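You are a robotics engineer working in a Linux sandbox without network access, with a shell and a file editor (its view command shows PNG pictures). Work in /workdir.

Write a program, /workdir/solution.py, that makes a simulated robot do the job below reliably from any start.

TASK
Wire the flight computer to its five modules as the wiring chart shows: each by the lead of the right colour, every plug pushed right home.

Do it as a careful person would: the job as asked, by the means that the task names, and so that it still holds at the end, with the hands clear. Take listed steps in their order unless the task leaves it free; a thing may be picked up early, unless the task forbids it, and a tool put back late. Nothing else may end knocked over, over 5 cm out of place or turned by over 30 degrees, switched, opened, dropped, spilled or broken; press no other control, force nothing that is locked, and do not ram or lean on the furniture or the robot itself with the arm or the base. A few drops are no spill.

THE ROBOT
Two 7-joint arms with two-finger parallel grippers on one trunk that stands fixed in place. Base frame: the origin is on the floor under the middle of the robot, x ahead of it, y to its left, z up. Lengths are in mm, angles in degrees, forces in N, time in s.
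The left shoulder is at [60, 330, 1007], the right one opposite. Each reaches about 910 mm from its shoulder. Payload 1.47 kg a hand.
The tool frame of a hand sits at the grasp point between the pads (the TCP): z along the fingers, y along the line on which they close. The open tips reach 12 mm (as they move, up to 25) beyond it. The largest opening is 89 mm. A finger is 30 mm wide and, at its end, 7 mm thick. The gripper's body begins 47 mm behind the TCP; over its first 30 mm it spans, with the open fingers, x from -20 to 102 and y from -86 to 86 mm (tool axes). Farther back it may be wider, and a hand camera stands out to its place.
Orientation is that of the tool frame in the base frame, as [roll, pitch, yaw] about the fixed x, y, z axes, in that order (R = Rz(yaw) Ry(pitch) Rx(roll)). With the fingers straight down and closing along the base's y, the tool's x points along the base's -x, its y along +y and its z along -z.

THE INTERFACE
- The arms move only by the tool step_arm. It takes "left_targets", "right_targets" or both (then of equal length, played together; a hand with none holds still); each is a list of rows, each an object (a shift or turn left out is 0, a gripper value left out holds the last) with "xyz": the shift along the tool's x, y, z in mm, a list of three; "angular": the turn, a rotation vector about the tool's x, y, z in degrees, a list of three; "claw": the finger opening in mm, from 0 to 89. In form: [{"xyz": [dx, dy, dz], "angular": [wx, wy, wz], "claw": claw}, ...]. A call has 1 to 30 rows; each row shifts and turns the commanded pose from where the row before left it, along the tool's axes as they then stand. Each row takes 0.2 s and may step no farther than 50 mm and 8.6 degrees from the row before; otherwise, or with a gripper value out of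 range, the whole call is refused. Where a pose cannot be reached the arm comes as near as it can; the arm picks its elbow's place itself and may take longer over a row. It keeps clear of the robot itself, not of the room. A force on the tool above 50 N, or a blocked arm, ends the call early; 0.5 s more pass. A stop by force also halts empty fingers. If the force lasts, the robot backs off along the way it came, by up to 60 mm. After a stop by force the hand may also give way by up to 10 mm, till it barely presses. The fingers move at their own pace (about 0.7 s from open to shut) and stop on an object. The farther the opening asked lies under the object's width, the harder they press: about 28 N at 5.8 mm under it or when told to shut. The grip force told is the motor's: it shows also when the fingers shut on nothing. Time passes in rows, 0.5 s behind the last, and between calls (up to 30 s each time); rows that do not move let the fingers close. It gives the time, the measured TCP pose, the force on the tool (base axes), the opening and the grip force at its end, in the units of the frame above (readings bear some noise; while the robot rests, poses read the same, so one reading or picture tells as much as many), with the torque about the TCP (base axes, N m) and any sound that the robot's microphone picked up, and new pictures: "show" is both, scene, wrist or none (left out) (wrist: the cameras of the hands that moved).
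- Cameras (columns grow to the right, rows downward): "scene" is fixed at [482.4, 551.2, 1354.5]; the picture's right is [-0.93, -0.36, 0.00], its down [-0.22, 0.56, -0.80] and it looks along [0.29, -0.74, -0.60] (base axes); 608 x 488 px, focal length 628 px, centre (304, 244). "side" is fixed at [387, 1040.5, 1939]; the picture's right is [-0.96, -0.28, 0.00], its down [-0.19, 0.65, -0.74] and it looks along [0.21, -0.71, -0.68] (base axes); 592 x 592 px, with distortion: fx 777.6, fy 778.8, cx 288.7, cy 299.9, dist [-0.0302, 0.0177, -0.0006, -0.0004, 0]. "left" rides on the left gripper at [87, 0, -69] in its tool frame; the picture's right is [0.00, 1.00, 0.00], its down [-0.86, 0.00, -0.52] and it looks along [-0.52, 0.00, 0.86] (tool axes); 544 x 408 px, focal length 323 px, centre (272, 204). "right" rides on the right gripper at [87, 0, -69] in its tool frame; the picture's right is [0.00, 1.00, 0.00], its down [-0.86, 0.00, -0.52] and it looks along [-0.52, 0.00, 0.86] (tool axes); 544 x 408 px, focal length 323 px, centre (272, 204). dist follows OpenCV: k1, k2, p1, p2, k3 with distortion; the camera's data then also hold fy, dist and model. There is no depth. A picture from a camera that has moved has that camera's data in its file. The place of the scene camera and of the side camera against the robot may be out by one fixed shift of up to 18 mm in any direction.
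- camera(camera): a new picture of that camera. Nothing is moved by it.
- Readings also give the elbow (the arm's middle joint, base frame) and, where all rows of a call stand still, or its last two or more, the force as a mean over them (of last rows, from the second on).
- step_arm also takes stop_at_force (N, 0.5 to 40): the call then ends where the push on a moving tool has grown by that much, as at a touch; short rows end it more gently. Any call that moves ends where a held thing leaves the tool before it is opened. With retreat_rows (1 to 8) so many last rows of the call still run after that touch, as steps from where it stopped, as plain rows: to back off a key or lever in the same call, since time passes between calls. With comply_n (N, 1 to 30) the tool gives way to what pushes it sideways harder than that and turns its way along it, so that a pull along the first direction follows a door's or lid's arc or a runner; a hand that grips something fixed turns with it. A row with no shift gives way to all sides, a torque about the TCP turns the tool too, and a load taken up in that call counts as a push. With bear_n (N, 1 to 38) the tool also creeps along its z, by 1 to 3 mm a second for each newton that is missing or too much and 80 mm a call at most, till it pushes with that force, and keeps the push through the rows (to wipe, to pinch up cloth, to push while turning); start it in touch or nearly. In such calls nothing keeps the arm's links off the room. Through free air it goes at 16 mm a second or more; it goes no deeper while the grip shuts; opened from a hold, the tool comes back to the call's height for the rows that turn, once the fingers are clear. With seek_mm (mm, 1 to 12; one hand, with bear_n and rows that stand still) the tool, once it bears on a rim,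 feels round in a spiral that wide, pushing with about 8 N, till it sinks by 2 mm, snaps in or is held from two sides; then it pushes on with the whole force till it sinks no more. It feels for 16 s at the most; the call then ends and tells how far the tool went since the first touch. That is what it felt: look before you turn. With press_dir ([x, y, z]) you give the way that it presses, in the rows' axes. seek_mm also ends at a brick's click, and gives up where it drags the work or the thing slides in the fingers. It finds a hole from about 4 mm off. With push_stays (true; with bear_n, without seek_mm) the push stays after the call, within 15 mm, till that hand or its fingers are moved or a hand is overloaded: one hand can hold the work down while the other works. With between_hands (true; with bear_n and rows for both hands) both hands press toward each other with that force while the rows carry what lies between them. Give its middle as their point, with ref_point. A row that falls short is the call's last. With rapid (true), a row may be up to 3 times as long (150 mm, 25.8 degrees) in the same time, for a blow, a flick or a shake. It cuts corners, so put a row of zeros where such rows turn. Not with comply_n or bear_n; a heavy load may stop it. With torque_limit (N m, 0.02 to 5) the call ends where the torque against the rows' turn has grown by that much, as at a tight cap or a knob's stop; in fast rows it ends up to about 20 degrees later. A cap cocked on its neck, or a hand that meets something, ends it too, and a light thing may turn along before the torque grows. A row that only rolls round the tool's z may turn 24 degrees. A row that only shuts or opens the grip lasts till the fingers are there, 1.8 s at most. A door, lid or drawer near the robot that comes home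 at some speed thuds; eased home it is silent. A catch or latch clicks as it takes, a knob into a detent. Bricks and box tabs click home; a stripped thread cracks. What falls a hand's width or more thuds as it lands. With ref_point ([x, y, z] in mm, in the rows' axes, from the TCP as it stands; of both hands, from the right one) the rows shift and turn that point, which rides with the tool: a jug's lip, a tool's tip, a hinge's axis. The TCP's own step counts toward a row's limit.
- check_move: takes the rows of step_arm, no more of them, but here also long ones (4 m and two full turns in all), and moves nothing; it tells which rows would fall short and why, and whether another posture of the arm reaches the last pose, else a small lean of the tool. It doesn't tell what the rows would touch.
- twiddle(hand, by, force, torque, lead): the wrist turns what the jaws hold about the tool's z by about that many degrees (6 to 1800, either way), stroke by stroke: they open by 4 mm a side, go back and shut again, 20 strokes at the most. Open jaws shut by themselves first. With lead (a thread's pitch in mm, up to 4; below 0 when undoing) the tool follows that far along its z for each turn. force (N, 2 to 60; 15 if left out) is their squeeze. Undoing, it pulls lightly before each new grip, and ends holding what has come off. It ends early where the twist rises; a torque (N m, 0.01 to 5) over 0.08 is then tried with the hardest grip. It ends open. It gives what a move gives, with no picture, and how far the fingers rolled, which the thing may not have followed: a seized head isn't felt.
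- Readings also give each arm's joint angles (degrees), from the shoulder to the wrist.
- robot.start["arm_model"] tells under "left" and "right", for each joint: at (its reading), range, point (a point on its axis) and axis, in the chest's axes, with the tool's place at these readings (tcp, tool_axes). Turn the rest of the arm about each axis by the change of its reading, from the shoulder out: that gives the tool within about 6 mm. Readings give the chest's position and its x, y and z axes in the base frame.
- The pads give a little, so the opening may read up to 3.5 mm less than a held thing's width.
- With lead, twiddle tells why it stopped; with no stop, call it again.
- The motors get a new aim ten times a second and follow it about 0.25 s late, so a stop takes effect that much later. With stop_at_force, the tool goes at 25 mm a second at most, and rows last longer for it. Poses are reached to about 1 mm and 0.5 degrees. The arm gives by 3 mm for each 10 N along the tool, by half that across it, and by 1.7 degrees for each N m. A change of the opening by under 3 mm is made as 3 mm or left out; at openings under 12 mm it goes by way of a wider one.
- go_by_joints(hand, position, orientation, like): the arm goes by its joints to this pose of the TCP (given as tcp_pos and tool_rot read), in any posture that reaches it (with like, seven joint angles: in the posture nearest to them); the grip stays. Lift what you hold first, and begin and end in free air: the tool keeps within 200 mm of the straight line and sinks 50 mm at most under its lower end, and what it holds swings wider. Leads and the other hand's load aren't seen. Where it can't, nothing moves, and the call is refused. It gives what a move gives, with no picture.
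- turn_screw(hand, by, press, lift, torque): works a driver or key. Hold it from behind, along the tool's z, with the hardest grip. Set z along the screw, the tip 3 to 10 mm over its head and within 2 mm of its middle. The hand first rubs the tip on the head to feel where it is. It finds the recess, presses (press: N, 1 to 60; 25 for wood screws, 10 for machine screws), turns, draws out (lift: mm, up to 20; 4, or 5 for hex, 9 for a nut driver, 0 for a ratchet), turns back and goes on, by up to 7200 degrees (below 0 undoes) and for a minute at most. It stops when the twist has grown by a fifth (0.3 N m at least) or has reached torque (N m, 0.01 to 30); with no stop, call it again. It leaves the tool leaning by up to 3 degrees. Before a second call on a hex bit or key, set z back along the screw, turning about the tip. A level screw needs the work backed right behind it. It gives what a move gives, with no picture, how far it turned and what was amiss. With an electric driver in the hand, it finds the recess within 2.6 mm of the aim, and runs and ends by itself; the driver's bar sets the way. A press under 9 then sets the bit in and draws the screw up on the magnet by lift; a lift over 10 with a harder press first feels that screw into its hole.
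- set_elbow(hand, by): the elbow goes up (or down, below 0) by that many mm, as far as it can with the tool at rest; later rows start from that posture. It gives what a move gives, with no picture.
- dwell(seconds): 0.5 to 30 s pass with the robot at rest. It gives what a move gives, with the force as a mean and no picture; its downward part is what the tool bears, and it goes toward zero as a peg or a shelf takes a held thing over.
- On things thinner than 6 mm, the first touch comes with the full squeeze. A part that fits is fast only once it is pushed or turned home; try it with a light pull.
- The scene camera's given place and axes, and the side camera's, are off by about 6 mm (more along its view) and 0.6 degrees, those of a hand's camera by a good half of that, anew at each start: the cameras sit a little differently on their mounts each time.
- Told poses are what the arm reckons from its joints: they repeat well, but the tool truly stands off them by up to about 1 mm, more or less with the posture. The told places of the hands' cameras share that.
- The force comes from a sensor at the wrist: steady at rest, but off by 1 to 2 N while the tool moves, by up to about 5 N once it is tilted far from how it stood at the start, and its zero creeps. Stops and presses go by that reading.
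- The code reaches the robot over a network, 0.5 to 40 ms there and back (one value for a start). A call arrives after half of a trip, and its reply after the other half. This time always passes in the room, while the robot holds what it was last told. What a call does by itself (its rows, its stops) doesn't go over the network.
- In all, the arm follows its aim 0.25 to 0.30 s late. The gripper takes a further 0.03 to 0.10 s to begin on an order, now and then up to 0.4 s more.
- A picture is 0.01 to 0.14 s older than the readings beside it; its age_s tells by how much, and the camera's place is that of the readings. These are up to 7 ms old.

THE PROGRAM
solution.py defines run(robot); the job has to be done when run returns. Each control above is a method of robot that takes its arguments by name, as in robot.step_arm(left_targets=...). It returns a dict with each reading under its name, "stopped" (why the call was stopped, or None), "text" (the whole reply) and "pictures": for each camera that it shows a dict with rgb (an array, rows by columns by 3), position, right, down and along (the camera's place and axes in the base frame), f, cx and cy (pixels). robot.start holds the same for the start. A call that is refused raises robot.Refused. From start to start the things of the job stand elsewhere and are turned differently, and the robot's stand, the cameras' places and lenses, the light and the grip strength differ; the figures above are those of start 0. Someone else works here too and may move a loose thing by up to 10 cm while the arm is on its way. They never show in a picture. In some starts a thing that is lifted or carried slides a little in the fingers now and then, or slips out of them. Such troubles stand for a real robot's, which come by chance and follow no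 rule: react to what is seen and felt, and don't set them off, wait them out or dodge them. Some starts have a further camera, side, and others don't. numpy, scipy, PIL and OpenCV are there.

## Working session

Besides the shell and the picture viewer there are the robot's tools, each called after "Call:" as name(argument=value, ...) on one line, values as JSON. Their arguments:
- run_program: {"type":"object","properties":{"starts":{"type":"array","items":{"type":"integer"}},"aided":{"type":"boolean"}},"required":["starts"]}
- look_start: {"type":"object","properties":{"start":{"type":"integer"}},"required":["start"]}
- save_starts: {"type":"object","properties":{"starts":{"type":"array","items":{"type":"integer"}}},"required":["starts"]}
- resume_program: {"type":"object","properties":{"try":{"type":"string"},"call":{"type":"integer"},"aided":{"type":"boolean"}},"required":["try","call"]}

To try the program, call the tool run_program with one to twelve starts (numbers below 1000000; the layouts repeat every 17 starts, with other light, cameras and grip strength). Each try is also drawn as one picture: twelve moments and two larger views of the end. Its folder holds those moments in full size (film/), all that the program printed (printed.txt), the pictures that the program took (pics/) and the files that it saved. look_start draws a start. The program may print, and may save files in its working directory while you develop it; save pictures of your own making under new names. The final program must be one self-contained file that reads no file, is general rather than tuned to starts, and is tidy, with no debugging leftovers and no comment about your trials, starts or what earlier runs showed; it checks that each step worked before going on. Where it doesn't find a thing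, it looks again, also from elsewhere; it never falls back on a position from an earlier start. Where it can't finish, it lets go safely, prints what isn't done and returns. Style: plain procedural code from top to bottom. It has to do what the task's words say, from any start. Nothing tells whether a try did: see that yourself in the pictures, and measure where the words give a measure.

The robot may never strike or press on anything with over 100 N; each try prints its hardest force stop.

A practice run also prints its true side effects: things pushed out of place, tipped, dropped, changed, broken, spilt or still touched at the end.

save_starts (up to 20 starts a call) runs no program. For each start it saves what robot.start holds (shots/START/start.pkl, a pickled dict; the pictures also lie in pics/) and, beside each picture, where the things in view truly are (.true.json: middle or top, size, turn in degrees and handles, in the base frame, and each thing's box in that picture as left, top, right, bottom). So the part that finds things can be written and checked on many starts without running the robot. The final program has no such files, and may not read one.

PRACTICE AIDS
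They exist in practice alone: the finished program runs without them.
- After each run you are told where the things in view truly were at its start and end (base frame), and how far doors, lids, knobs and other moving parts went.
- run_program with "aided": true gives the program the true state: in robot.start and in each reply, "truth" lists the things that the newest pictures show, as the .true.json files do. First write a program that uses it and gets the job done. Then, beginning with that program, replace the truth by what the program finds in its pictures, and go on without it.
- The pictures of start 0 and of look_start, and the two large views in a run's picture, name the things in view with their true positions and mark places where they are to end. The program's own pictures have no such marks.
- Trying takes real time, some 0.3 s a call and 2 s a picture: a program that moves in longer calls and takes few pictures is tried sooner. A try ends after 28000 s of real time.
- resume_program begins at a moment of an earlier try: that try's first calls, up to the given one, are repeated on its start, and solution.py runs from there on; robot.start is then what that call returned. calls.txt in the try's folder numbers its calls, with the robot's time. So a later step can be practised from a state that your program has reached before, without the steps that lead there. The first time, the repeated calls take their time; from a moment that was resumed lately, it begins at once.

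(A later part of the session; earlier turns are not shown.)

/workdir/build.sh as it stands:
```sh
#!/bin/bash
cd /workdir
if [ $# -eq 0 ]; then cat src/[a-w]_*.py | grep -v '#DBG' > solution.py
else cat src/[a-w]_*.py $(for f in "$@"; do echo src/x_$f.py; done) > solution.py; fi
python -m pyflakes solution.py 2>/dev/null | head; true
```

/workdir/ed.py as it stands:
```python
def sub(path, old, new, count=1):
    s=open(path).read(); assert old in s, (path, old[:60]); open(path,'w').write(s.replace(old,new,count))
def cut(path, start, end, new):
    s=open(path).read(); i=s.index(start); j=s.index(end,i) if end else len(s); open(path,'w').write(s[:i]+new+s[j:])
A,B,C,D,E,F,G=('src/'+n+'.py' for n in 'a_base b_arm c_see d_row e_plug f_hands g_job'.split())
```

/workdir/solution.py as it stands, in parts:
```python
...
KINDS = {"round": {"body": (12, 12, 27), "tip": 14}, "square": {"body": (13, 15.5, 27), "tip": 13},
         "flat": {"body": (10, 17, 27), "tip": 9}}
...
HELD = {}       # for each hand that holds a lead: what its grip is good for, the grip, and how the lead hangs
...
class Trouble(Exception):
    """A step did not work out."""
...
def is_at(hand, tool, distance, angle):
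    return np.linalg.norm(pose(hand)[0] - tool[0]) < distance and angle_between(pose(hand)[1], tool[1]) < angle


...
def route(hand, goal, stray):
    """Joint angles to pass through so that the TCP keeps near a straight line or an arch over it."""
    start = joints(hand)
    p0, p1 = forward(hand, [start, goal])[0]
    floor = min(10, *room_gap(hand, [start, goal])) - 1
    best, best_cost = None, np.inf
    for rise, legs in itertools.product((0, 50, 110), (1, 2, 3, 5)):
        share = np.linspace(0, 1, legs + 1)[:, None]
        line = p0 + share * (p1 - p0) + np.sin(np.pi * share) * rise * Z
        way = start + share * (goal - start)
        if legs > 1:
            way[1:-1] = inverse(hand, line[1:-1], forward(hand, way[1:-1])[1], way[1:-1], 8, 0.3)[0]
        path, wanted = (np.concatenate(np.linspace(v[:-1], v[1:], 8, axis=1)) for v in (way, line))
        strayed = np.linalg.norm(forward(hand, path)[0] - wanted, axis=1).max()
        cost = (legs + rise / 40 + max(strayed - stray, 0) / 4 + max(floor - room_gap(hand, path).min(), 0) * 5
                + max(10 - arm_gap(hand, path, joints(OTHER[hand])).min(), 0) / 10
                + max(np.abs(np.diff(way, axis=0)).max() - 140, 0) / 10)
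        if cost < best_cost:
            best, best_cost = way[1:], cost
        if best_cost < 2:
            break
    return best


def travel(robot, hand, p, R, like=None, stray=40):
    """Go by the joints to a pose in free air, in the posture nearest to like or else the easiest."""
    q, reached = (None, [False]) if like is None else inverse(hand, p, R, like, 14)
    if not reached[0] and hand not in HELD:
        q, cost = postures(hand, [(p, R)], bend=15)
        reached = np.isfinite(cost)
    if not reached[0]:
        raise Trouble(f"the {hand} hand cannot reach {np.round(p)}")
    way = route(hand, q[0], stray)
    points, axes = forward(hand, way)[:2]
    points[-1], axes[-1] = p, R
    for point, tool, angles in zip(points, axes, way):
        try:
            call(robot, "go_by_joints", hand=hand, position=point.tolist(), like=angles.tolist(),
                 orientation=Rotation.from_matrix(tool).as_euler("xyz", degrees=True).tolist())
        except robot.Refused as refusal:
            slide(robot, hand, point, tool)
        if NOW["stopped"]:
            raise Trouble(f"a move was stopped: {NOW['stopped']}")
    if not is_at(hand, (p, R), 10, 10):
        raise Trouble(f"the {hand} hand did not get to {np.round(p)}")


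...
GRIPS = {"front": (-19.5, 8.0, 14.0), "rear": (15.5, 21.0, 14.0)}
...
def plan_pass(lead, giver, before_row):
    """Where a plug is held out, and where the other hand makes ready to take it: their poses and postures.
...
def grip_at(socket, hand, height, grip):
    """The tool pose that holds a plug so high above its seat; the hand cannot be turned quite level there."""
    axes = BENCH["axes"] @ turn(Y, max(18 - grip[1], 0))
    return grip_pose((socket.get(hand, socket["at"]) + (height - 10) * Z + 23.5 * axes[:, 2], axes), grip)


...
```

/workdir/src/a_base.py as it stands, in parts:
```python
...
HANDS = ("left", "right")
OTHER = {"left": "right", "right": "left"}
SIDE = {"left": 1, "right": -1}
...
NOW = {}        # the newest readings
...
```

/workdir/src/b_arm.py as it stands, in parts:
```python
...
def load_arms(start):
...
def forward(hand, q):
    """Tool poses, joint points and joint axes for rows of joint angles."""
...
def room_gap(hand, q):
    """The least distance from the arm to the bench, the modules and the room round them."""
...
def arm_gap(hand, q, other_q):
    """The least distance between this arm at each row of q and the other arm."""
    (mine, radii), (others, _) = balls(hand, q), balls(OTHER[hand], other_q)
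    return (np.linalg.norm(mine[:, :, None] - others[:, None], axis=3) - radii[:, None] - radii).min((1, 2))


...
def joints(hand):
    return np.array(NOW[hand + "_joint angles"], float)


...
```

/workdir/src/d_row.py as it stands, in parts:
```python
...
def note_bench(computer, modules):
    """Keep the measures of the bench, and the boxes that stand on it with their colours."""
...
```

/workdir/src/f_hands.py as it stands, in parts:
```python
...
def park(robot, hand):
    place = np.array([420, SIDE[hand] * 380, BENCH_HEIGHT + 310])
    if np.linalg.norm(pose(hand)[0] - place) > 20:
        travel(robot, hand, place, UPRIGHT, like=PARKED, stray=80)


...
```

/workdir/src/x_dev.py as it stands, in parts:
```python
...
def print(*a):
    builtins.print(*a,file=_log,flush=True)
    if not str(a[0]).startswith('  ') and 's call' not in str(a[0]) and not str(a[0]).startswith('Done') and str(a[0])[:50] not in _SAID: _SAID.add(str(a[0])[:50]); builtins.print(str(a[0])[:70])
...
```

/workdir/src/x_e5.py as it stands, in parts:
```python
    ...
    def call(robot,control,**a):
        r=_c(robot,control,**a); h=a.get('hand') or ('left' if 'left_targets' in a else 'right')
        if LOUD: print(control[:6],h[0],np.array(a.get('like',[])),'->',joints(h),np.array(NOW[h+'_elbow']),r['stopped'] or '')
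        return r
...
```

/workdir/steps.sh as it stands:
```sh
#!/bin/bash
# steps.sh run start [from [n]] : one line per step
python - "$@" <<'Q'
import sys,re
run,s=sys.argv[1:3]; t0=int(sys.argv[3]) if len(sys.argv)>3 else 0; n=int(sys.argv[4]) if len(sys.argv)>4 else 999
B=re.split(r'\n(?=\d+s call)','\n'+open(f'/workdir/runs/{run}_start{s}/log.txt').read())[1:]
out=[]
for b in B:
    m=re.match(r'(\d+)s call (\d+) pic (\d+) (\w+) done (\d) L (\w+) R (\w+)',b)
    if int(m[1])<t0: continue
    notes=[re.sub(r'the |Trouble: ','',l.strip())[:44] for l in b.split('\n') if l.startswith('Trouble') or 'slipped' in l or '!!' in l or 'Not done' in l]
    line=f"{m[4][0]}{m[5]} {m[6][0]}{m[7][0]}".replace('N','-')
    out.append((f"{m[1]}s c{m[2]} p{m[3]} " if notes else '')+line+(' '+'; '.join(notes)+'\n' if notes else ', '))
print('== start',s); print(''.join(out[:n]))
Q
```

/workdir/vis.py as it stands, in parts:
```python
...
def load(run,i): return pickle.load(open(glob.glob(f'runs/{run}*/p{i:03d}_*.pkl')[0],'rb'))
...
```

```bash
cd /workdir; cat src/e_plug.py; cat src/x_e5.py; ls runs | tail -20
```

```text
# ---------------------------------------------------------------- the plugs

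# How far towards its full tint a pixel is that lies on the very edge of a plug.
EDGE_SHARE = {"white": 0.42, "yellow": 0.5, "green": 0.38, "blue": 0.45, "red": 0.38}
ROUNDING = np.array([0.8, 0.8, 2.2])        # by how much its rounded edges make a plug's body look smaller
TAIL_WIDTHS = [7, 6.5, 6, 5, 3.4, 3.4, 3.4, 3, 3, 3, 3, 2, 2]       # of sleeve and cord, every 3 mm behind the body


def on_bench_plane(view):
    """Per pixel: the x and y at which its sight line meets the plane of the bench top."""
    if "plane" not in view:
        rows, columns = np.indices(view["rgb"].shape[:2])
        view["plane"] = np.moveaxis(at_height(view, columns + 1j * rows, BENCH["table"]), -1, 0)[:2]
    return view["plane"]


def colour_score(view, colour):
    """Per pixel: 1 where it shows this colour of lead, -1 where it does not, 0 where that cannot be told."""
    tone, tint = tones(view), np.float32(TINTS[colour])
    along, across = (tone[..., :2] @ axis / (tint @ tint) for axis in (tint, tint[::-1] * np.float32([1, -1])))
    score = np.clip((along - EDGE_SHARE[colour]) * 4, -1, 1)
    if colour == "white":
        foreign = (np.linalg.norm(tone[..., :2] - tint, axis=2) > 0.22) | (tone[..., 2] < -0.7)
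    else:
        foreign = np.abs(across) > 0.15 + 0.3 * np.abs(along)
    score = np.where(foreign, np.minimum(score, -0.4), score)
    x, y = on_bench_plane(view)
    blind = np.uint8(np.where(x > BENCH["x"][1], colour == "white", (x < BENCH["x"][0]) | (y != np.clip(y, *BENCH["y"]))))
    for shade, middle, size in BENCH["boxes"]:
        if shade == colour or (colour == "white" and shade != "yellow"):
            paint(blind, view, box_corners(middle, size, BENCH["axes"]), 1)
    score[(blind > 0) & (score > -0.5) | (unhidden(view) == 0)] = 0
    return np.float32(score)


def blurred(view, score, near, blur):
    """The score smoothed by that many mm at the distance of a point."""
    depth = max((near - sight_line(view, 0j)[0]) @ view["along"], 40)
    return cv2.GaussianBlur(score, (0, 0), blur * view["f"] / depth)


def outline_score(views, scores, lead, middles, axes, spacing):
    """The area in mm2 of the lead's colour, less that of others, that plugs in these poses cover in a picture."""
    size, total = np.array(lead["body"]) - ROUNDING, 0
    lines = [((np.arange(n) + 0.5) / n - 0.5) * length for length in size for n in [int(np.ceil(length / spacing))]]
    stubs = [((0, 0, 1.5 + 3 * i), 3 * width) for i, width in enumerate(TAIL_WIDTHS)]
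    if lead["colour"] == "white":       # bare metal has the tint of white
        stubs += [((0, y, -z), 9) for y in (-4, 0, 4) for z in np.arange(1.5, lead["tip"], 3)]
    stub, stub_area = np.array([point for point, _ in stubs], float), np.array([area for _, area in stubs])
    for view, score in zip(views, scores):
        to_eye = np.einsum("nij,ni->nj", axes, unit(sight_line(view, 0j)[0] - middles))
        points, areas = [], []
        for k in range(3):
            face = np.array(list(itertools.product(*(lines[:k] + [[size[k] / 2]] + lines[k + 1:]))))
            points.append(face * np.where(to_eye < 0, -1, 1)[:, None])
            areas.append(np.repeat(np.abs(to_eye[:, k, None]) * size.prod() / size[k] / len(face), len(face), 1))
        slope = np.hypot(to_eye[:, 0], to_eye[:, 1])[:, None]
        in_sight = np.clip((np.abs(stub[:, 2]) * slope - size[0] / 2 * np.abs(to_eye[:, 2:])) / 3 + 0.5, 0, 1)
        points.append(np.broadcast_to(stub + np.sign(stub) * size / 2 * Z, (len(axes), *stub.shape)))
        areas.append(stub_area * np.where(stub[:, 2] > 0, slope, np.abs(to_eye[:, :1])) * in_sight)
        spots = middles[:, None] + np.concatenate(points, 1) @ axes.transpose(0, 2, 1)
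        total = total + (flatten(view, score, spots) * np.concatenate(areas, 1)).sum(1)
    return total / len(views)


def refine_plug(views, scores, lead, middle, axes, spread, blur, rounds=8, count=120):
    """Shift and turn a plug's body, by about spread (mm, tilt, roll), until it fits the pictures best."""
    smooth = [blurred(view, score, middle, blur) for view, score in zip(views, scores)]

    def moved(change):
        middles = middle + change[..., :3]
        turned = axes @ Rotation.from_rotvec(change[..., 3:], degrees=True).as_matrix()
        lowest = middles[..., 2:] - np.abs(turned[..., 2, :]) @ (np.array(lead["body"])[:, None] / 2)
        return middles + np.maximum(BENCH["table"] - 0.5 - lowest, 0) * Z, turned

    def score(change):
        middles, turned = moved(change)
        plumb = 8 * np.exp((turned[:, 2, 2] - 1) / 0.008)       # in doubt, a plug that hangs is upright
        return outline_score(views, smooth, lead, middles, turned, 2.2 * blur) + plumb

    change, fit = search(score, np.zeros(6), np.repeat(spread, (3, 2, 1)), rounds, count)
    return *moved(change), fit


def likely_places(views, scores, xs, ys, zs):
    """Where something as thick as a plug shows in all the pictures, the clearest place first."""
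    grid = np.array([plan_grid(xs, ys, z) for z in zs])
    seen = [flatten(view, blurred(view, score, grid[0].mean((0, 1)), 4), grid.reshape(-1, len(ys), 3))
            for view, score in zip(views, scores)]
    lift = grid[..., 2] - ground(grid[0])
    votes = np.sum(seen, 0).reshape(lift.shape) - np.where(lift < 3, 9, np.minimum(lift / 150, 0.5))
    peaks = np.nonzero((votes == ndimage.maximum_filter(votes, (15, 9, 9))) & (votes > 0.2))
    return grid[peaks][np.argsort(-votes[peaks])]


def shown_share(views, scores, lead, middle, axes):
    """From 1 where the pictures show a plug in this pose down to -1 where they show none."""
    shown, told, whole = (outline_score(views, [part(score) for score in scores], lead, middle[None], axes[None], 2)[0]
                          for part in (np.copy, np.abs, np.ones_like))
    return shown / max(told, 0.6 * whole)


def rough_fit(views, scores, lead, near, turns):
    """Of plugs near this place that are turned in these ways, the one that fits the pictures best."""
    tries = [(near + shift * axes[:, 2], axes) for axes in turns for shift in (-6, 0, 6)]
    smooth = [blurred(view, score, near, 2) for view, score in zip(views, scores)]
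    return tries[outline_score(views, smooth, lead, *map(np.array, zip(*tries)), 4).argmax()]


def fit_plug(views, scores, lead, near):
    """The pose of the plug that lies at this rough place."""
    tails = [turn(Z, yaw) @ turn(Y, -rise) @ X for rise in (-30, 0, 30, 60) for yaw in range(0, 360, 20)]
    middle, axes = rough_fit(views, scores, lead, near, [frame(Z, tail) for tail in tails])
    fits = [refine_plug(views, scores, lead, middle, axes @ flip, (3, 12, 25), 1.6, 6)
            for flip in (np.eye(3), turn(X, 180))]
    middle, axes, _ = max(fits, key=lambda fit: fit[2])
    fits = [refine_plug(views, scores, lead, middle, axes @ turn(Z, roll), (0.8, 4, 12), 0.9)
            for roll in range(0, 90 if lead["kind"] == "round" else 180, 45)]
    return max(fits, key=lambda fit: fit[2])[:2]


def loose_plugs(views, lead, xs, ys):
    """The poses of the lead's plugs that the pictures show in this part of the bench, the surest first."""
    scores, found = [colour_score(view, lead["colour"]) for view in views], []
    for near in likely_places(views, scores, xs, ys, BENCH["table"] + np.arange(6, 100, 4))[:6]:
        plug = fit_plug(views, scores, lead, near)
        sureness = shown_share(views, scores, lead, *plug) - (plug[0][2] - BENCH["table"]) / 300
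        if sureness > 0.42 and all(np.linalg.norm(plug[0] - middle) > 12 for _, (middle, _) in found):
            found.append((sureness, plug))
    return [plug for _, plug in sorted(found, key=lambda find: -find[0])[:2]]


def hanging_plug(views, lead, near, axes):
    """The pose of the plug that hangs near this point, if one does; it is likely to be turned like these axes."""
    scores, offsets = [colour_score(view, lead["colour"]) for view in views], np.arange(-90, 91, 3.0)
    heights = near[2] + np.arange(-90, 140, 3.0)
    tilts = [turn(turn(Z, yaw) @ X, tilt) @ axes for tilt in (0, 20, 40, 60) for yaw in range(0, 360, 30)]
    for place in likely_places(views, scores, near[0] + offsets, near[1] + offsets, heights)[:3]:
        middle, upright, _ = refine_plug(views, scores, lead, *rough_fit(views, scores, lead, place, tilts), (3, 6, 5), 1.6)
        fits = {roll: refine_plug(views, scores, lead, middle, upright @ turn(Z, roll), (0.8, 3, 10), 0.9)
                for roll in ((0, 45) if lead["kind"] == "round" else (0, 45, 90, -45))}
        plug = fits[max(fits, key=lambda roll: fits[roll][2] * (1.03 if roll == 0 else 1))][:2]
        if shown_share(views, scores, lead, *plug) > 0.55:
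            return plug
    return None


def cord_pieces(views, lead, anchors):
    """Straight pieces of the lead's cord a little way from these plugs, each as a pose with z leading away."""
    scores = [blurred(view, colour_score(view, lead["colour"]), anchors[0], 0.6) for view in views]
    rays, bends, heights = (part.ravel() for part in np.meshgrid(np.radians(np.arange(0, 360, 1.5)),
                                                                 np.radians(np.arange(-48, 49, 8)), (1.7, 4, 7)))
    outward, along = (np.column_stack([np.cos(angle), np.sin(angle), 0 * angle]) for angle in (rays, rays + bends))
    pieces = []
    for anchor, distance in itertools.product(anchors, (45, 65, 85)):
        middles = (anchor + distance * outward) * (1, 1, 0) + np.outer(BENCH["table"] + heights, Z)
        line = middles[:, None] + np.arange(-15, 16, 3)[:, None] * along[:, None]
        on, left, right = (np.min([flatten(view, score, line + side * np.cross(Z, along)[:, None])
                                   for view, score in zip(views, scores)], 0).mean(1) for side in (0, 4.5, -4.5))
        best = (on - np.maximum(left, right)).argmax()
        if on[best] > 0.2:
            pieces.append((middles[best], frame(-Z, along[best])))
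    return pieces


def clutter(views, points, colours=tuple(TINTS)):
    """At which of the points some picture shows a lead with one of these colours, and none shows that it is free."""
    for view in views:
        if colours not in view:
            view[colours] = cv2.dilate(np.max([colour_score(view, colour) for colour in colours], 0), np.ones((3, 3)))
    shown = np.array([flatten(view, view[colours], points) for view in views])
    return (shown.min(0) > -0.2) & (shown.max(0) > 0.3)

def run(robot):
    NOW.update(robot.start); load_arms(robot.start); np.set_printoptions(precision=0,suppress=True)
    global call
    _c=call
    def call(robot,control,**a):
        r=_c(robot,control,**a); h=a.get('hand') or ('left' if 'left_targets' in a else 'right')
        if LOUD: print(control[:6],h[0],np.array(a.get('like',[])),'->',joints(h),np.array(NOW[h+'_elbow']),r['stopped'] or '')
        return r
    ys=145-np.array([0,75,148,189,230,271,312,385,460,535.])
    S=[{'at':np.array([583.3,y,769])} for y in ys]
    note_bench(S[2:7],dict(red=S[0],white=S[1],blue=S[7],black=S[8],yellow=S[9]))
    for h in HANDS: park(robot,h)
    for helper,mod in (('left',S[9]),('right',S[0])):
        hand=OTHER[helper]; lead=dict(KINDS['square'],kind='square',helper=helper,done=[],sockets=[mod,S[4]],snags=0)
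        tool=grip_at(mod,hand,150,GRIPS['rear']); travel(robot,hand,*tool)
        HELD[hand]={'use':'rear','grip':GRIPS['rear']}; LOUD.append(1)
        for before in (False,True):
            show,q,_,_=plan_pass(lead,hand,before); print('plan',q)
            travel(robot,hand,*show,like=q,stray=30)
            slide(robot,hand,*backed_off(pose(hand),70))
            call(robot,'set_elbow',hand=hand,by=200)
            slide(robot,hand,*backed_off(pose(hand),-70))
        HELD.clear(); LOUD.clear(); park(robot,hand)
LOUD=[]
028_start105
028_start108
028_start110
028_start112
028_start116
028_start117
029_start102
030_start110
031_start116
032_start102
033_start108
033_start116
033_start120
033_start123
033_start126
033_start128
033_start131
033_start135
034_start120
035_start0
```

```bash
cd /workdir; cat runs/035_start0/printed.txt | head -70; ./steps.sh 033 120 | head -60
```

```text
plan [ -3.  17.   0. 122. 110.  60. -80.]
go_by_ r [ 20.   5.  -3. 138.  74. -29. -57.] -> [ 19.   5.  -2. 138.  74. -29. -57.] [ 135. -305. 1294.] 
go_by_ r [ 95.  23. -91. 132.  21.  20.   7.] -> [ 95.  24. -91. 132.  22.  21.   7.] [ 102. -209. 1276.] 
go_by_ r [ 15.   4. -10. 123.  15.  29.  11.] -> [ 18.   4. -13. 123.  15.  29.  11.] [ 132. -320. 1296.] 
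go_by_ r [  2.   8.   0. 120.  67.  36. -34.] -> [  3.   8.  -1. 120.  66.  36. -34.] [ 153. -326. 1290.] 
go_by_ r [ -3.  17.   0. 122. 110.  60. -80.] -> [ -5.  17.   2. 122. 110.  60. -80.] [ 195. -340. 1272.] 
step_a r [] -> [-10.  10.  -2. 130. 103.  66. -79.] [ 160. -349. 1287.] 
set_el r [] -> [-10.  10.  -2. 130. 103.  66. -79.] [ 161. -349. 1286.] 
step_a r [] -> [ -5.  17.   2. 122. 110.  60. -80.] [ 196. -340. 1272.] 
plan [  7.  26.   2. 159. -17. -89.  74.]
go_by_ r [ 23.   5. -10. 122.  14.  31.  38.] -> [ 19.   5.  -6. 122.  14.  32.  38.] [ 133. -311. 1295.] 
go_by_ r [ 34.  12.   5. 122. 106. -39. -38.] -> [ 33.  12.   6. 122. 106. -40. -39.] [ 151. -264. 1283.] 
go_by_ r [  2.  26.   6. 159. -17. -88.  72.] -> [-66.  94.  84. 164.  -1. -72. -18.] [ 224. -577.  979.] 
step_a r [] -> [-46.  30.  48. 173. -23. -88.  50.] [ 213. -431. 1242.] 
set_el r [] -> [-24.  24.  27. 172. -23. -93.  61.] [ 217. -374. 1256.] 
step_a r [] -> [-18.  28.  28. 160. -17. -86.  62.] [ 238. -364. 1243.] 
plan [ 32.  43.  -0. 113.  -4. -61.  78.]
go_by_ l [ 32.  43.  -0. 113.  -4. -61.  78.] -> [-19.  97.  91. 114.   2. -60. -21.] [352. 375. 973.] 
step_a l [] -> [-28.  96.  90. 130.   2. -67. -20.] [342. 419. 976.] 
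set_el l [] -> [-12.  50.  53. 130.  -2. -68.  39.] [ 308.  339. 1171.] 
step_a l [] -> [ -5.  57.  50. 114.  -2. -60.  37.] [ 326.  312. 1140.] 
plan [ 49.  34.   3. 133.  28. -74.  68.]
go_by_ l [ 18.  34.  25. 128.  11. -58.  56.] -> [ 18.  34.  26. 128.  10. -58.  56.] [ 245.  247. 1225.] 
go_by_ l [ 54.  34.  -2. 133.  28. -73.  71.] -> [ 52.  34.   0. 133.  28. -74.  70.] [ 188.  166. 1219.] 
step_a l [] -> [ 54.  28.   4. 146.  32. -80.  71.] [ 165.  179. 1241.] 
set_el l [] -> [ 54.  28.   4. 146.  32. -80.  71.] [ 165.  179. 1241.] 
step_a l [] -> [ 51.  34.   1. 133.  28. -74.  69.] [ 190.  167. 1219.] 
== start 120
b0 --, b0 -f, b0 rf, b1 -f, b1 r-, w0 --, w0 f-, 298s c251 p55 w0 fr !! FAULT right; a move was stopped: fault
303s c255 p55 w0 fr !! push snap False went [  1.4   0.6 -30.2] ; plug did not snap in
w0 fc, w0 f-, w0 fr, w1 f-, w1 -r, y0 --, y0 f-, y0 fr, y1 f-, y1 -r, r0 --, 584s c482 p98 r0 -f hanging plug was not taken across its thin s
r0 -f, r0 rf, r1 -f, r1 r-, g0 --, g0 f-, g0 fr, 793s c642 p128 g1 f- !! FAULT left; !! 643 ['heard: thud']; a move was stopped: fault; The green lead has slipped out of left hand.
804s c649 p128 g1 -- !! 657 ['heard: pop']
821s c658 p128 g0 -r !! stopped 677 go_by_joints stopped (right h; a move was stopped: stopped (right hand): ar; !! stopped 679 step_arm stopped in row 2 (ri; a move was stopped: stopped in row 2 (right 
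842s c679 p131 g0 f- !! stopped 680 go_by_joints stopped (right h; a move was stopped: stopped (right hand): ar; !! stopped 682 step_arm stopped in row 2 (ri; a move was stopped: stopped in row 2 (right 
845s c682 p131 g0 f- !! stopped 683 go_by_joints stopped (right h; a move was stopped: stopped (right hand): ar; !! stopped 685 step_arm stopped in row 2 (ri; a move was stopped: stopped in row 2 (right 
848s c685 p131 g0 f- !! stopped 686 go_by_joints stopped (right h; a move was stopped: stopped (right hand): ar; !! stopped 688 step_arm stopped in row 2 (ri; a move was stopped: stopped in row 2 (right 
850s c688 p131 g0 f- !! stopped 689 go_by_joints stopped (right h; a move was stopped: stopped (right hand): ar; !! stopped 691 step_arm stopped in row 2 (ri; a move was stopped: stopped in row 2 (right 
855s c691 p131 g0 f- !! stopped 692 go_by_joints stopped (right h; a move was stopped: stopped (right hand): ar; !! stopped 694 step_arm stopped in row 2 (ri; a move was stopped: stopped in row 2 (right 
859s c694 p131 g0 l- !! stopped 700 step_arm stopped in row 2 (ri; a move was stopped: stopped in row 2 (right ; !! stopped 704 go_by_joints stopped (right h; a move was stopped: stopped (right hand): ar
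876s c704 p131 g0 -- !! stopped 705 go_by_joints stopped (right h; a move was stopped: stopped (right hand): ar; !! stopped 710 step_arm stopped in row 2 (ri; a move was stopped: stopped in row 2 (right 
883s c710 p131 g0 -- !! stopped 711 go_by_joints stopped (right h; a move was stopped: stopped (right hand): ar; !! stopped 713 step_arm stopped in row 2 (ri; a move was stopped: stopped in row 2 (right 
886s c713 p131 g0 -- !! stopped 714 go_by_joints stopped (right h; a move was stopped: stopped (right hand): ar; !! stopped 716 step_arm stopped in row 2 (ri; a move was stopped: stopped in row 2 (right 
888s c716 p131 g0 -- !! stopped 717 go_by_joints stopped (right h; a move was stopped: stopped (right hand): ar; !! stopped 719 step_arm stopped in row 2 (ri; a move was stopped: stopped in row 2 (right 
891s c719 p131 g0 -- !! stopped 720 go_by_joints stopped (right h; a move was stopped: stopped (right hand): ar; !! stopped 722 step_arm stopped in row 2 (ri; a move was stopped: stopped in row 2 (right ; !! stopped 723 go_by_joints stopped (right h; a move was stopped: stopped (right hand): ar
894s c723 p131 g0 -- !! stopped 724 go_by_joints stopped (right h; a move was stopped: stopped (right hand): ar; !! stopped 726 step_arm stopped in row 2 (ri; a move was stopped: stopped in row 2 (right 
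897s c726 p131 g0 -- !! stopped 727 go_by_joints stopped (right h; a move was stopped: stopped (right hand): ar; !! stopped 729 step_arm stopped in row 2 (ri; a move was stopped: stopped in row 2 (right 
899s c729 p131 g0 -- !! stopped 730 go_by_joints stopped (right h; a move was stopped: stopped (right hand): ar; !! stopped 732 step_arm stopped in row 2 (ri; a move was stopped: stopped in row 2 (right 
901s c732 p131 g0 -- !! stopped 733 go_by_joints stopped (right h; a move was stopped: stopped (right hand): ar; !! stopped 735 step_arm stopped in row 2 (ri; a move was stopped: stopped in row 2 (right 
904s c735 p131 g0 -- !! stopped 736 go_by_joints stopped (right h; a move was stopped: stopped (right hand): ar; !! stopped 738 step_arm stopped in row 2 (ri; a move was stopped: stopped in row 2 (right ; !! stopped 739 go_by_joints stopped (right h; a move was stopped: stopped (right hand): ar
907s c739 p131 g0 -- !! stopped 740 go_by_joints stopped (right h; a move was stopped: stopped (right hand): ar; !! stopped 742 step_arm stopped in row 2 (ri; a move was stopped: stopped in row 2 (right 
910s c742 p131 g0 -- !! stopped 743 go_by_joints stopped (right h; a move was stopped: stopped (right hand): ar; !! stopped 745 step_arm stopped in row 2 (ri; a move was stopped: stopped in row 2 (right 
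912s c745 p131 g0 -- !! stopped 746 go_by_joints stopped (right h; a move was stopped: stopped (right hand): ar; !! stopped 748 step_arm stopped in row 2 (ri; a move was stopped: stopped in row 2 (right 
914s c748 p131 g0 -- !! stopped 749 go_by_joints stopped (right h; a move was stopped: stopped (right hand): ar; !! stopped 751 step_arm stopped in row 2 (ri; a move was stopped: stopped in row 2 (right 
917s c751 p131 g0 -- !! stopped 752 go_by_joints stopped (right h; a move was stopped: stopped (right hand): ar; !! stopped 754 step_arm stopped in row 2 (ri; a move was stopped: stopped in row 2 (right ; !! stopped 755 go_by_joints stopped (right h; a move was stopped: stopped (right hand): ar
920s c755 p131 g0 -- !! stopped 756 go_by_joints stopped (right h; a move was stopped: stopped (right hand): ar; !! stopped 758 step_arm stopped in row 2 (ri; a move was stopped: stopped in row 2 (right 
922s c758 p131 g0 -- !! stopped 759 go_by_joints stopped (right h; a move was stopped: stopped (right hand): ar; !! stopped 761 step_arm stopped in row 2 (ri; a move was stopped: stopped in row 2 (right 
925s c761 p131 g0 -- !! stopped 762 go_by_joints stopped (right h; a move was stopped: stopped (right hand): ar; !! stopped 764 step_arm stopped in row 2 (ri; a move was stopped: stopped in row 2 (right 
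927s c764 p131 g0 -- !! stopped 765 go_by_joints stopped (right h; a move was stopped: stopped (right hand): ar; !! stopped 767 step_arm stopped in row 2 (ri; a move was stopped: stopped in row 2 (right 
930s c767 p131 g0 -- !! stopped 768 go_by_joints stopped (right h; a move was stopped: stopped (right hand): ar; !! stopped 770 step_arm stopped in row 2 (ri; a move was stopped: stopped in row 2 (right ; !! stopped 771 go_by_joints stopped (right h; a move was stopped: stopped (right hand): ar; !! stopped 772 go_by_joints stopped (right h; a move was stopped: stopped (right hand): ar; Not done: green lead, with 0 of its 2 plugs 
```

```bash
cd /workdir; ls runs/033_start120 | grep -v pkl; head -c 1500 runs/035_start0/calls.txt; echo; sed -n 670,682p runs/033_start120/calls.txt | cut -c1-400
```

```text
calls.txt
film
film.png
log.txt
pics
printed.txt
solution.py
1 3.6 s go_by_joints
2 7.0 s go_by_joints
3 8.8 s go_by_joints
4 11.1 s go_by_joints
5 13.8 s go_by_joints
6 16.2 s go_by_joints
7 18.6 s go_by_joints
8 20.3 s go_by_joints
9 21.9 s go_by_joints
10 23.1 s step_arm
11 23.9 s set_elbow
12 25.1 s step_arm
13 28.2 s go_by_joints
14 30.8 s go_by_joints
15 34.7 s go_by_joints
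16 37.0 s step_arm
17 38.2 s set_elbow
18 39.3 s step_arm
19 42.2 s go_by_joints
20 44.0 s go_by_joints
21 46.0 s go_by_joints
22 48.2 s go_by_joints
23 51.4 s go_by_joints
24 52.6 s step_arm
25 54.3 s set_elbow
26 55.4 s step_arm
27 56.9 s go_by_joints
28 58.3 s go_by_joints
29 59.5 s step_arm
30 60.3 s set_elbow
31 61.5 s step_arm
32 63.8 s go_by_joints
33 66.1 s go_by_joints

670 834.5 s step_arm
671 835.6 s step_arm
672 835.6 s camera
673 836.5 s step_arm
674 837.7 s step_arm
675 838.7 s dwell
676 838.7 s camera
677 840.4 s go_by_joints
678 841.3 s step_arm
679 842.1 s step_arm
680 843.2 s go_by_joints
681 844.5 s step_arm
682 845.3 s step_arm
```

```bash
cd /workdir; cat > src/x_e6.py <<'EOF'

def run(robot):
    NOW.update(robot.start); load_arms(robot.start); np.set_printoptions(precision=0,suppress=True)
    def gj(h,q,tag=''):
        q=np.array(q,float); p,R=(v[0] for v in forward(h,q)[:2])
        try:
            r=call(robot,'go_by_joints',hand=h,position=p.tolist(),like=q.tolist(),orientation=Rotation.from_matrix(R).as_euler('xyz',degrees=True).tolist())
            d=np.abs(joints(h)-q).max()
            print(tag,q,'ok' if d<12 else f'-> {joints(h)}',r['stopped'] or '')
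            if d>=12 and not SHOWN: SHOWN.append(1); print(r['text'][:300])
        except robot.Refused as e: print(tag,q,'refused',str(e)[:80])
    for h in HANDS: park(robot,h)
    h='left'
    for q in ([32,25,0,113,0,40,78],[32,25,0,113,0,-20,78],[32,25,0,113,-4,-40,78],[32,25,0,113,-4,-50,78],[32,25,0,113,-4,-61,78],[32,25,0,113,-4,-61,40],[32,25,0,113,-4,-61,0],[32,25,0,113,-4,-80,0],[32,25,0,113,-4,-80,40],[32,25,0,113,-4,-80,78],[32,25,0,113,-4,-40,78],[32,43,0,113,-4,-40,78],[32,43,0,113,-4,-61,78],[32,43,0,113,-4,-61,78],[32,35,0,113,-4,-40,40],[32,43,0,113,28,-61,78]):
        gj(h,q)
SHOWN=[]
EOF
./build.sh e6
```

```text
(no output)
```

Call:
run_program(starts=[0])

```text
start 0: the program ran to its end; ended at 29 s after 18 calls; force stops 0; side effects: none; picture: runs/036_start0/film.png
truly, at the start (base frame, mm): white lead middle [793.0, 135.0, 744.0]; white plug middle [681.0, 156.0, 745.0], turned -87.0 degrees; white plug middle [690.0, 100.0, 745.0], turned -86.0 degrees; yellow lead middle [818.0, 47.0, 744.0]; yellow plug middle [708.0, 41.0, 746.0], turned -71.0 degrees; yellow plug middle [719.0, -15.0, 746.0], turned -72.0 degrees; green lead middle [805.0, -101.0, 743.0]; green plug middle [695.0, -71.0, 746.0], turned -91.0 degrees; green plug middle [694.0, -127.0, 746.0], turned -91.0 degrees; blue lead middle [845.0, -226.0, 743.0]; blue plug middle [742.0, -180.0, 746.0], turned -87.0 degrees; blue plug middle [745.0, -236.0, 746.0], turned -87.0 degrees; red lead middle [841.0, -380.0, 743.0]; red plug middle [758.0, -355.0, 746.0], turned -117.0 degrees; red plug middle [732.0, -405.0, 746.0], turned -117.0 degrees; red tape gun middle [464.0, 349.0, 769.0], turned 2.0 degrees
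truly, at the end (base frame, mm): white lead middle [793.0, 135.0, 744.0]; white plug middle [681.0, 156.0, 745.0], turned -87.0 degrees; white plug middle [690.0, 100.0, 745.0], turned -86.0 degrees; yellow lead middle [818.0, 47.0, 744.0]; yellow plug middle [708.0, 41.0, 746.0], turned -71.0 degrees; yellow plug middle [719.0, -15.0, 746.0], turned -72.0 degrees; green lead middle [805.0, -101.0, 743.0]; green plug middle [695.0, -71.0, 746.0], turned -91.0 degrees; green plug middle [694.0, -127.0, 746.0], turned -91.0 degrees; blue lead middle [845.0, -226.0, 743.0]; blue plug middle [742.0, -180.0, 746.0], turned -87.0 degrees; blue plug middle [745.0, -236.0, 746.0], turned -87.0 degrees; red lead middle [841.0, -380.0, 743.0]; red plug middle [758.0, -355.0, 746.0], turned -117.0 degrees; red plug middle [732.0, -405.0, 746.0], turned -117.0 degrees; red tape gun middle [464.0, 349.0, 769.0], turned 2.0 degrees
 [ 32.  25.   0. 113.   0.  40.  78.] ok 
 [ 32.  25.   0. 113.   0. -20.  78.] ok 
 [ 32.  25.   0. 113.  -4. -40.  78.] ok 
 [ 32.  25.   0. 113.  -4. -50.  78.] ok 
 [ 32.  25.   0. 113.  -4. -61.  78.] ok 
 [ 32.  25.   0. 113.  -4. -61.  40.] ok 
 [ 32.  25.   0. 113.  -4. -61.   0.] ok 
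 [ 32.  25.   0. 113.  -4. -80.   0.] ok 
 [ 32.  25.   0. 113.  -4. -80.  40.] ok 
 [ 32.  25.   0. 113.  -4. -80.  78.] ok 
 [ 32.  25.   0. 113.  -4. -40.  78.] ok 
 [ 32.  43.   0. 113.  -4. -40.  78.] ok 
 [ 32.  43.   0. 113.  -4. -61.  78.] ok 
 [ 32.  43.   0. 113.  -4. -61.  78.] ok 
 [ 32.  35.   0. 113.  -4. -40.  40.] ok 
 [ 32.  43.   0. 113.  28. -61.  78.] ok
```

```bash
cd /workdir; cat > t60.py <<'EOF'
import pickle,numpy as np
exec(open('src/a_base.py').read()); exec(open('src/b_arm.py').read())
S=pickle.load(open('shots/0/start.pkl','rb')); NOW.update(S); load_arms(S)
np.set_printoptions(precision=0,suppress=True,linewidth=160)
def show(h,a,b):
    q=np.linspace(a,b,11); p,R,pts,_=forward(h,q)
    print(h,np.array(a),np.array(b))
    for i in range(11): print('  ',p[i],(R[i][:,2]*100),R[i][:,0]*100,'elbow',pts[i,3],'wrist',pts[i,5])
show('right',[33,12,6,122,106,-40,-39],[2,26,6,159,-17,-88,72])
show('right',[33,12,6,122,106,-40,-39],[-66,94,84,164,-1,-72,-18])
EOF
python t60.py
```

```text
right [ 33  12   6 122 106 -40 -39] [  2  26   6 159 -17 -88  72]
   [ 557. -195.  956.] [ 71. -20. -67.] [ 44. -63.  65.] elbow [ 151. -264. 1283.] wrist [ 382.  -73. 1101.]
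   [ 574. -239.  965.] [ 75. -31. -58.] [ 32. -60.  73.] elbow [ 160. -266. 1280.] wrist [ 387.  -97. 1072.]
   [ 588. -270.  977.] [ 80. -37. -48.] [ 22. -56.  80.] elbow [ 169. -269. 1277.] wrist [ 388. -121. 1045.]
   [ 599. -287.  987.] [ 84. -38. -37.] [ 12. -54.  83.] elbow [ 178. -272. 1274.] wrist [ 385. -147. 1019.]
   [ 607. -293.  993.] [ 89. -35. -28.] [  5. -54.  84.] elbow [ 187. -276. 1270.] wrist [ 379. -172.  996.]
   [ 610. -289.  994.] [ 94. -28. -21.] [  1. -57.  82.] elbow [ 196. -281. 1267.] wrist [ 370. -196.  974.]
   [ 606. -276.  990.] [ 97. -17. -16.] [  2. -62.  78.] elbow [ 205. -287. 1263.] wrist [ 357. -220.  954.]
   [ 595. -258.  981.] [ 99.  -4. -13.] [  7. -70.  71.] elbow [ 213. -294. 1260.] wrist [ 341. -242.  937.]
   [ 576. -237.  969.] [ 99.  11. -12.] [ 16. -78.  60.] elbow [ 221. -301. 1256.] wrist [ 323. -262.  922.]
   [ 548. -216.  958.] [ 96.  27. -11.] [ 29. -85.  45.] elbow [ 228. -309. 1252.] wrist [ 303. -280.  910.]
   [ 513. -195.  950.] [ 90.  42. -10.] [ 43. -87.  24.] elbow [ 235. -318. 1247.] wrist [ 281. -296.  900.]
right [ 33  12   6 122 106 -40 -39] [-66  94  84 164  -1 -72 -18]
   [ 557. -195.  956.] [ 71. -20. -67.] [ 44. -63.  65.] elbow [ 151. -264. 1283.] wrist [ 382.  -73. 1101.]
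   [ 557. -233.  890.] [ 66. -30. -69.] [ 53. -48.  70.] elbow [ 192. -260. 1264.] wrist [ 388.  -93. 1025.]
   [ 546. -260.  824.] [ 60. -33. -73.] [ 63. -36.  69.] elbow [ 233. -270. 1241.] wrist [ 379. -118.  961.]
   [ 525. -271.  763.] [ 55. -31. -78.] [ 73. -28.  63.] elbow [ 269. -292. 1215.] wrist [ 359. -140.  911.]
   [ 497. -264.  712.] [ 51. -22. -83.] [ 80. -24.  55.] elbow [ 298. -326. 1185.] wrist [ 332. -157.  879.]
   [ 470. -238.  680.] [ 48.  -8. -88.] [ 84. -25.  48.] elbow [ 316. -367. 1154.] wrist [ 306. -166.  866.]
   [ 452. -199.  676.] [ 48.  10. -87.] [ 85. -30.  43.] elbow [ 322. -413. 1120.] wrist [ 283. -171.  869.]
   [ 450. -158.  704.] [ 53.  29. -80.] [ 83. -40.  40.] elbow [ 315. -461. 1086.] wrist [ 268. -176.  887.]
   [ 465. -132.  765.] [ 63.  45. -63.] [ 76. -54.  37.] elbow [ 296. -506. 1051.] wrist [ 261. -184.  915.]
   [ 489. -138.  854.] [ 77.  51. -39.] [ 63. -70.  33.] elbow [ 266. -545. 1016.] wrist [ 257. -200.  949.]
   [ 508. -184.  959.] [89. 44. -9.] [ 45. -86.  24.] elbow [ 226. -575.  981.] wrist [ 254. -225.  985.]
```

```bash
cd /workdir; cat > src/x_e6.py <<'EOF'

def run(robot):
    import pickle
    NOW.update(robot.start); load_arms(robot.start); np.set_printoptions(precision=0,suppress=True)
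    rng=np.random.default_rng(int(abs(robot.start['left_tcp_pos'][0]*10))); out=[]
    ys=145-np.array([0,75,148,189,230,271,312,385,460,535.])
    S=[{'at':np.array([583.3,y,769])} for y in ys]
    note_bench(S[2:7],dict(red=S[0],white=S[1],blue=S[7],black=S[8],yellow=S[9]))
    def gj(h,q,tag=''):
        q=np.array(q,float); p,R=(v[0] for v in forward(h,q)[:2]); a=joints(h); t=NOW['time']
        try:
            r=call(robot,'go_by_joints',hand=h,position=p.tolist(),like=q.tolist(),orientation=Rotation.from_matrix(R).as_euler('xyz',degrees=True).tolist())
            out.append((h,a,q,joints(h),r['stopped'],NOW['time']-t))
        except robot.Refused as e: out.append((h,a,q,None,str(e),0))
    for h in HANDS: park(robot,h)
    for h in HANDS:
        n=0
        while n<45:
            q=rng.uniform([-10,5,-15,95,-120,-90,-100],[50,45,15,160,120,80,100])
            if n%2: q[5]=rng.uniform(-90,-50); q[4]=rng.uniform(-30,30)
            path=np.linspace(joints(h),q,12); p=forward(h,path)[0]
            if p[-1,2]<930 or p[-1,2]>1150 or not 430<p[-1,0]<700 or SIDE[h]*p[-1,1]<-120 or room_gap(h,path).min()<40 or arm_gap(h,path,joints(OTHER[h])).min()<30: continue
            if np.linalg.norm(p-np.linspace(p[0],p[-1],12),axis=1).max()>120 or p[:,2].min()<min(p[0,2],p[-1,2])-30: continue
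            gj(h,q); n+=1
            if np.abs(joints(h)-q).max()>20: call(robot,'set_elbow',hand=h,by=300); gj(h,q)
        park(robot,h)
    pickle.dump(out,open('gj.pkl','wb')); print(sum(o[3] is None for o in out),sum(o[3] is not None and np.abs(o[3]-o[2]).max()>20 for o in out),len(out))
EOF
./build.sh e6
```

```text
(no output)
```

Call:
run_program(starts=[0,1])

```text
start 0: the simulator could not run this start; take another

start 1: the simulator could not run this start; take another
```

```bash
cd /workdir; ls runs | tail -4; ls -la runs/037* 2>/dev/null | head -20; tail -3 runs/037_start0/calls.txt; ps aux --sort=-%cpu | head -5
```

```text
035_start0
036_start0
037_start0
037_start1
runs/037_start0:
total 96
drwxr-xr-x  4 agent agent  4096 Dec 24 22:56 .
drwxr-xr-x 99 agent agent  4096 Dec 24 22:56 ..
drwxr-xr-x  2 agent agent  4096 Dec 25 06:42 .link
drwxr-xr-x  2 agent agent  4096 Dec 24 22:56 pics
-rw-r--r--  1 agent agent     0 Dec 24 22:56 printed.txt
-rw-r--r--  1 agent agent 81265 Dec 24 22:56 solution.py

runs/037_start1:
total 96
drwxr-xr-x  4 agent agent  4096 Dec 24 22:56 .
drwxr-xr-x 99 agent agent  4096 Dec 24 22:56 ..
drwxr-xr-x  2 agent agent  4096 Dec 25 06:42 .link
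drwxr-xr-x  2 agent agent  4096 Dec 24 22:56 pics
-rw-r--r--  1 agent agent     0 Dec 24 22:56 printed.txt
-rw-r--r--  1 agent agent 81265 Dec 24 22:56 solution.py
USER       PID %CPU %MEM    VSZ   RSS TTY      STAT START   TIME COMMAND
root         1  0.4  0.3  66000 14108 ?        S<Ll Dec24   4:31 /process_api --firecracker-init --addr 0.0.0.0:2024 --max-ws-buffer-size 32768 --block-local-connections --log-vsock-port 5002 --control-vsock-port 5001 --listen-vsock-port 2024 --tcp-readiness-only --auth-required
root     10284  0.1  0.0      0     0 ?        I    06:42   0:00 [kworker/1:2-virtio_vsock]
root     10329  0.1  0.0      0     0 ?        I    06:42   0:00 [kdamond.0]tail: cannot open 'runs/037_start0/calls.txt' for reading: No such file or directory
```

```bash
cd /workdir; rm src/x_e6.py; cp -r src old/v8_src; python - <<'EOF'
from ed import *
sub(B,'''            best, best_cost = way[1:], cost
        if best_cost < 2:
            break
    return best
''','''            best, best_cost = way, cost
        if best_cost < 2:
            break
    return np.concatenate([np.linspace(a, b, 2 + int(np.abs(b - a).max() / 75))[1:] for a, b in zip(best, best[1:])])
''')
sub(B,'''    points, axes = forward(hand, way)[:2]
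    points[-1], axes[-1] = p, R
    for point, tool, angles in zip(points, axes, way):
''','''    points, axes, links, _ = forward(hand, way)
    points[-1], axes[-1] = p, R
    for point, tool, angles, elbow in zip(points, axes, way, links[:, 3]):
''')
sub(B,'''        if NOW["stopped"]:
            raise Trouble(f"a move was stopped: {NOW['stopped']}")
    if not is_at(hand, (p, R), 10, 10):''','''        stopped, sag = NOW["stopped"], elbow[2] - NOW[hand + "_elbow"][2]
        if sag > 100:       # an elbow that stands out sideways could meet the furniture
            print(f'   !! elbow {hand} {angles.round()} got {joints(hand).round()}')  #DBG
            call(robot, "set_elbow", hand=hand, by=float(sag))
        if stopped:
            raise Trouble(f"a move was stopped: {stopped}")
    if not is_at(hand, (p, R), 10, 10):''')
EOF
cat > src/x_e5.py <<'EOF'

def run(robot):
    NOW.update(robot.start); load_arms(robot.start); np.set_printoptions(precision=0,suppress=True)
    shift=100*(robot.start['left_tcp_pos'][0]!=440.0 and abs(robot.start['left_tcp_pos'][0]-440)>0.2)
    ys=shift+145-np.array([0,75,148,189,230,271,312,385,460,535.])
    S=[{'at':np.array([583.3,y,769])} for y in ys]
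    note_bench(S[2:7],dict(red=S[0],white=S[1],blue=S[7],black=S[8],yellow=S[9]))
    for h in HANDS: park(robot,h)
    for helper,mod in (('left',S[9]),('right',S[0]),('left',S[7])):
        hand=OTHER[helper]; lead=dict(KINDS['square'],kind='square',helper=helper,done=[],sockets=[mod,S[4]],snags=0)
        tool=grip_at(mod,hand,150,GRIPS['rear']); travel(robot,hand,*tool)
        HELD[hand]={'use':'rear','grip':GRIPS['rear']}
        for before in (False,True):
            show,q,_,_=plan_pass(lead,hand,before); a=joints(hand)
            travel(robot,hand,*show,like=q,stray=30); print(hand,a,q,joints(hand))
        HELD.clear(); park(robot,hand)
EOF
./build.sh e5; grep -n "while" solution.py | head
```

```text
27:PARKED = np.array([0.0, 0, 0, 110, 0, 70, 0])       # an arm's joints, roughly, while it waits
```

Call:
run_program(starts=[0])

```text
start 0: the program ran to its end; ended at 73 s after 41 calls; force stops 0; side effects: none; picture: runs/038_start0/film.png
truly, at the start (base frame, mm): white lead middle [793.0, 135.0, 744.0]; white plug middle [681.0, 156.0, 745.0], turned -87.0 degrees; white plug middle [690.0, 100.0, 745.0], turned -86.0 degrees; yellow lead middle [818.0, 47.0, 744.0]; yellow plug middle [708.0, 41.0, 746.0], turned -71.0 degrees; yellow plug middle [719.0, -15.0, 746.0], turned -72.0 degrees; green lead middle [805.0, -101.0, 743.0]; green plug middle [695.0, -71.0, 746.0], turned -91.0 degrees; green plug middle [694.0, -127.0, 746.0], turned -91.0 degrees; blue lead middle [845.0, -226.0, 743.0]; blue plug middle [742.0, -180.0, 746.0], turned -87.0 degrees; blue plug middle [745.0, -236.0, 746.0], turned -87.0 degrees; red lead middle [841.0, -380.0, 743.0]; red plug middle [758.0, -355.0, 746.0], turned -117.0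 degrees; red plug middle [732.0, -405.0, 746.0], turned -117.0 degrees; red tape gun middle [464.0, 349.0, 769.0], turned 2.0 degrees
truly, at the end (base frame, mm): white lead middle [793.0, 135.0, 744.0]; white plug middle [681.0, 156.0, 745.0], turned -87.0 degrees; white plug middle [690.0, 100.0, 745.0], turned -86.0 degrees; yellow lead middle [818.0, 47.0, 744.0]; yellow plug middle [708.0, 41.0, 746.0], turned -71.0 degrees; yellow plug middle [719.0, -15.0, 746.0], turned -72.0 degrees; green lead middle [805.0, -101.0, 743.0]; green plug middle [695.0, -71.0, 746.0], turned -91.0 degrees; green plug middle [694.0, -127.0, 746.0], turned -91.0 degrees; blue lead middle [845.0, -226.0, 743.0]; blue plug middle [742.0, -180.0, 746.0], turned -87.0 degrees; blue plug middle [745.0, -236.0, 746.0], turned -87.0 degrees; red lead middle [841.0, -380.0, 743.0]; red plug middle [758.0, -355.0, 746.0], turned -117.0 degrees; red plug middle [732.0, -405.0, 746.0], turned -117.0 degrees; red tape gun middle [464.0, 349.0, 769.0], turned 2.0 degrees
   both #9 cost 164 right [ 653. -192.  959.] [ -3.  17.   0. 122. 110.  60. -80.] other [ 631. -138.  994.] [ 39.  40.  -3.  63.  10.  56. -22.]
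right [-11.  10.  -4. 156. -17. -56.   5.] [ -3.  17.   0. 122. 110.  60. -80.] [ -3.  17.   0. 123. 110.  60. -80.]
   both #0 cost 182 right [ 512. -191.  954.] [  7.  26.   2. 159. -17. -89.  74.] other [ 521. -144. 1003.] [ 42.  35.   4.  63.   2.  76. -41.]
right [ -3.  17.   0. 123. 110.  60. -80.] [  7.  26.   2. 159. -17. -89.  74.] [  2.  26.   7. 159. -17. -88.  72.]
   both #0 cost 122 left [646. -52. 954.] [ 32.  43.  -0. 113.  -4. -61.  78.] other [ 647. -100. 1003.] [ 19.  28.   0.  74.   6.  74. -57.]
left [ 39.  18.  -0. 143.  46. -54. -15.] [ 32.  43.  -0. 113.  -4. -61.  78.] [ 30.  43.   2. 113.  -4. -61.  76.]
   both #0 cost 137 left [512. -54. 954.] [ 49.  34.   3. 133.  28. -74.  68.] other [ 521. -101. 1003.] [ 19.   5.   5. 106.   6.  66. -63.]
left [ 30.  43.   2. 113.  -4. -61.  76.] [ 49.  34.   3. 133.  28. -74.  68.] [ 52.  34.   0. 133.  28. -74.  70.]
   both #0 cost 131 right [646. -43. 954.] [ 15.  39.   6. 123. -17. -66.  78.] other [ 647.    5. 1003.] [ 27.  39.  -0.  57.   6.  79. -49.]
right [ 17.  11.   4. 154.  24. -56.  -7.] [ 15.  39.   6. 123. -17. -66.  78.] [ 12.  39.   9. 123. -17. -66.  76.]
   both #0 cost 148 right [512. -41. 954.] [ 37.  29.   3. 147.  14. -81.  74.] other [ 521.    6. 1003.] [ 26.  14.   7.  95.   4.  67. -53.]
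right [ 12.  39.   9. 123. -17. -66.  76.] [ 37.  29.   3. 147.  14. -81.  74.] [ 38.  29.   1. 147.  14. -81.  75.]
```

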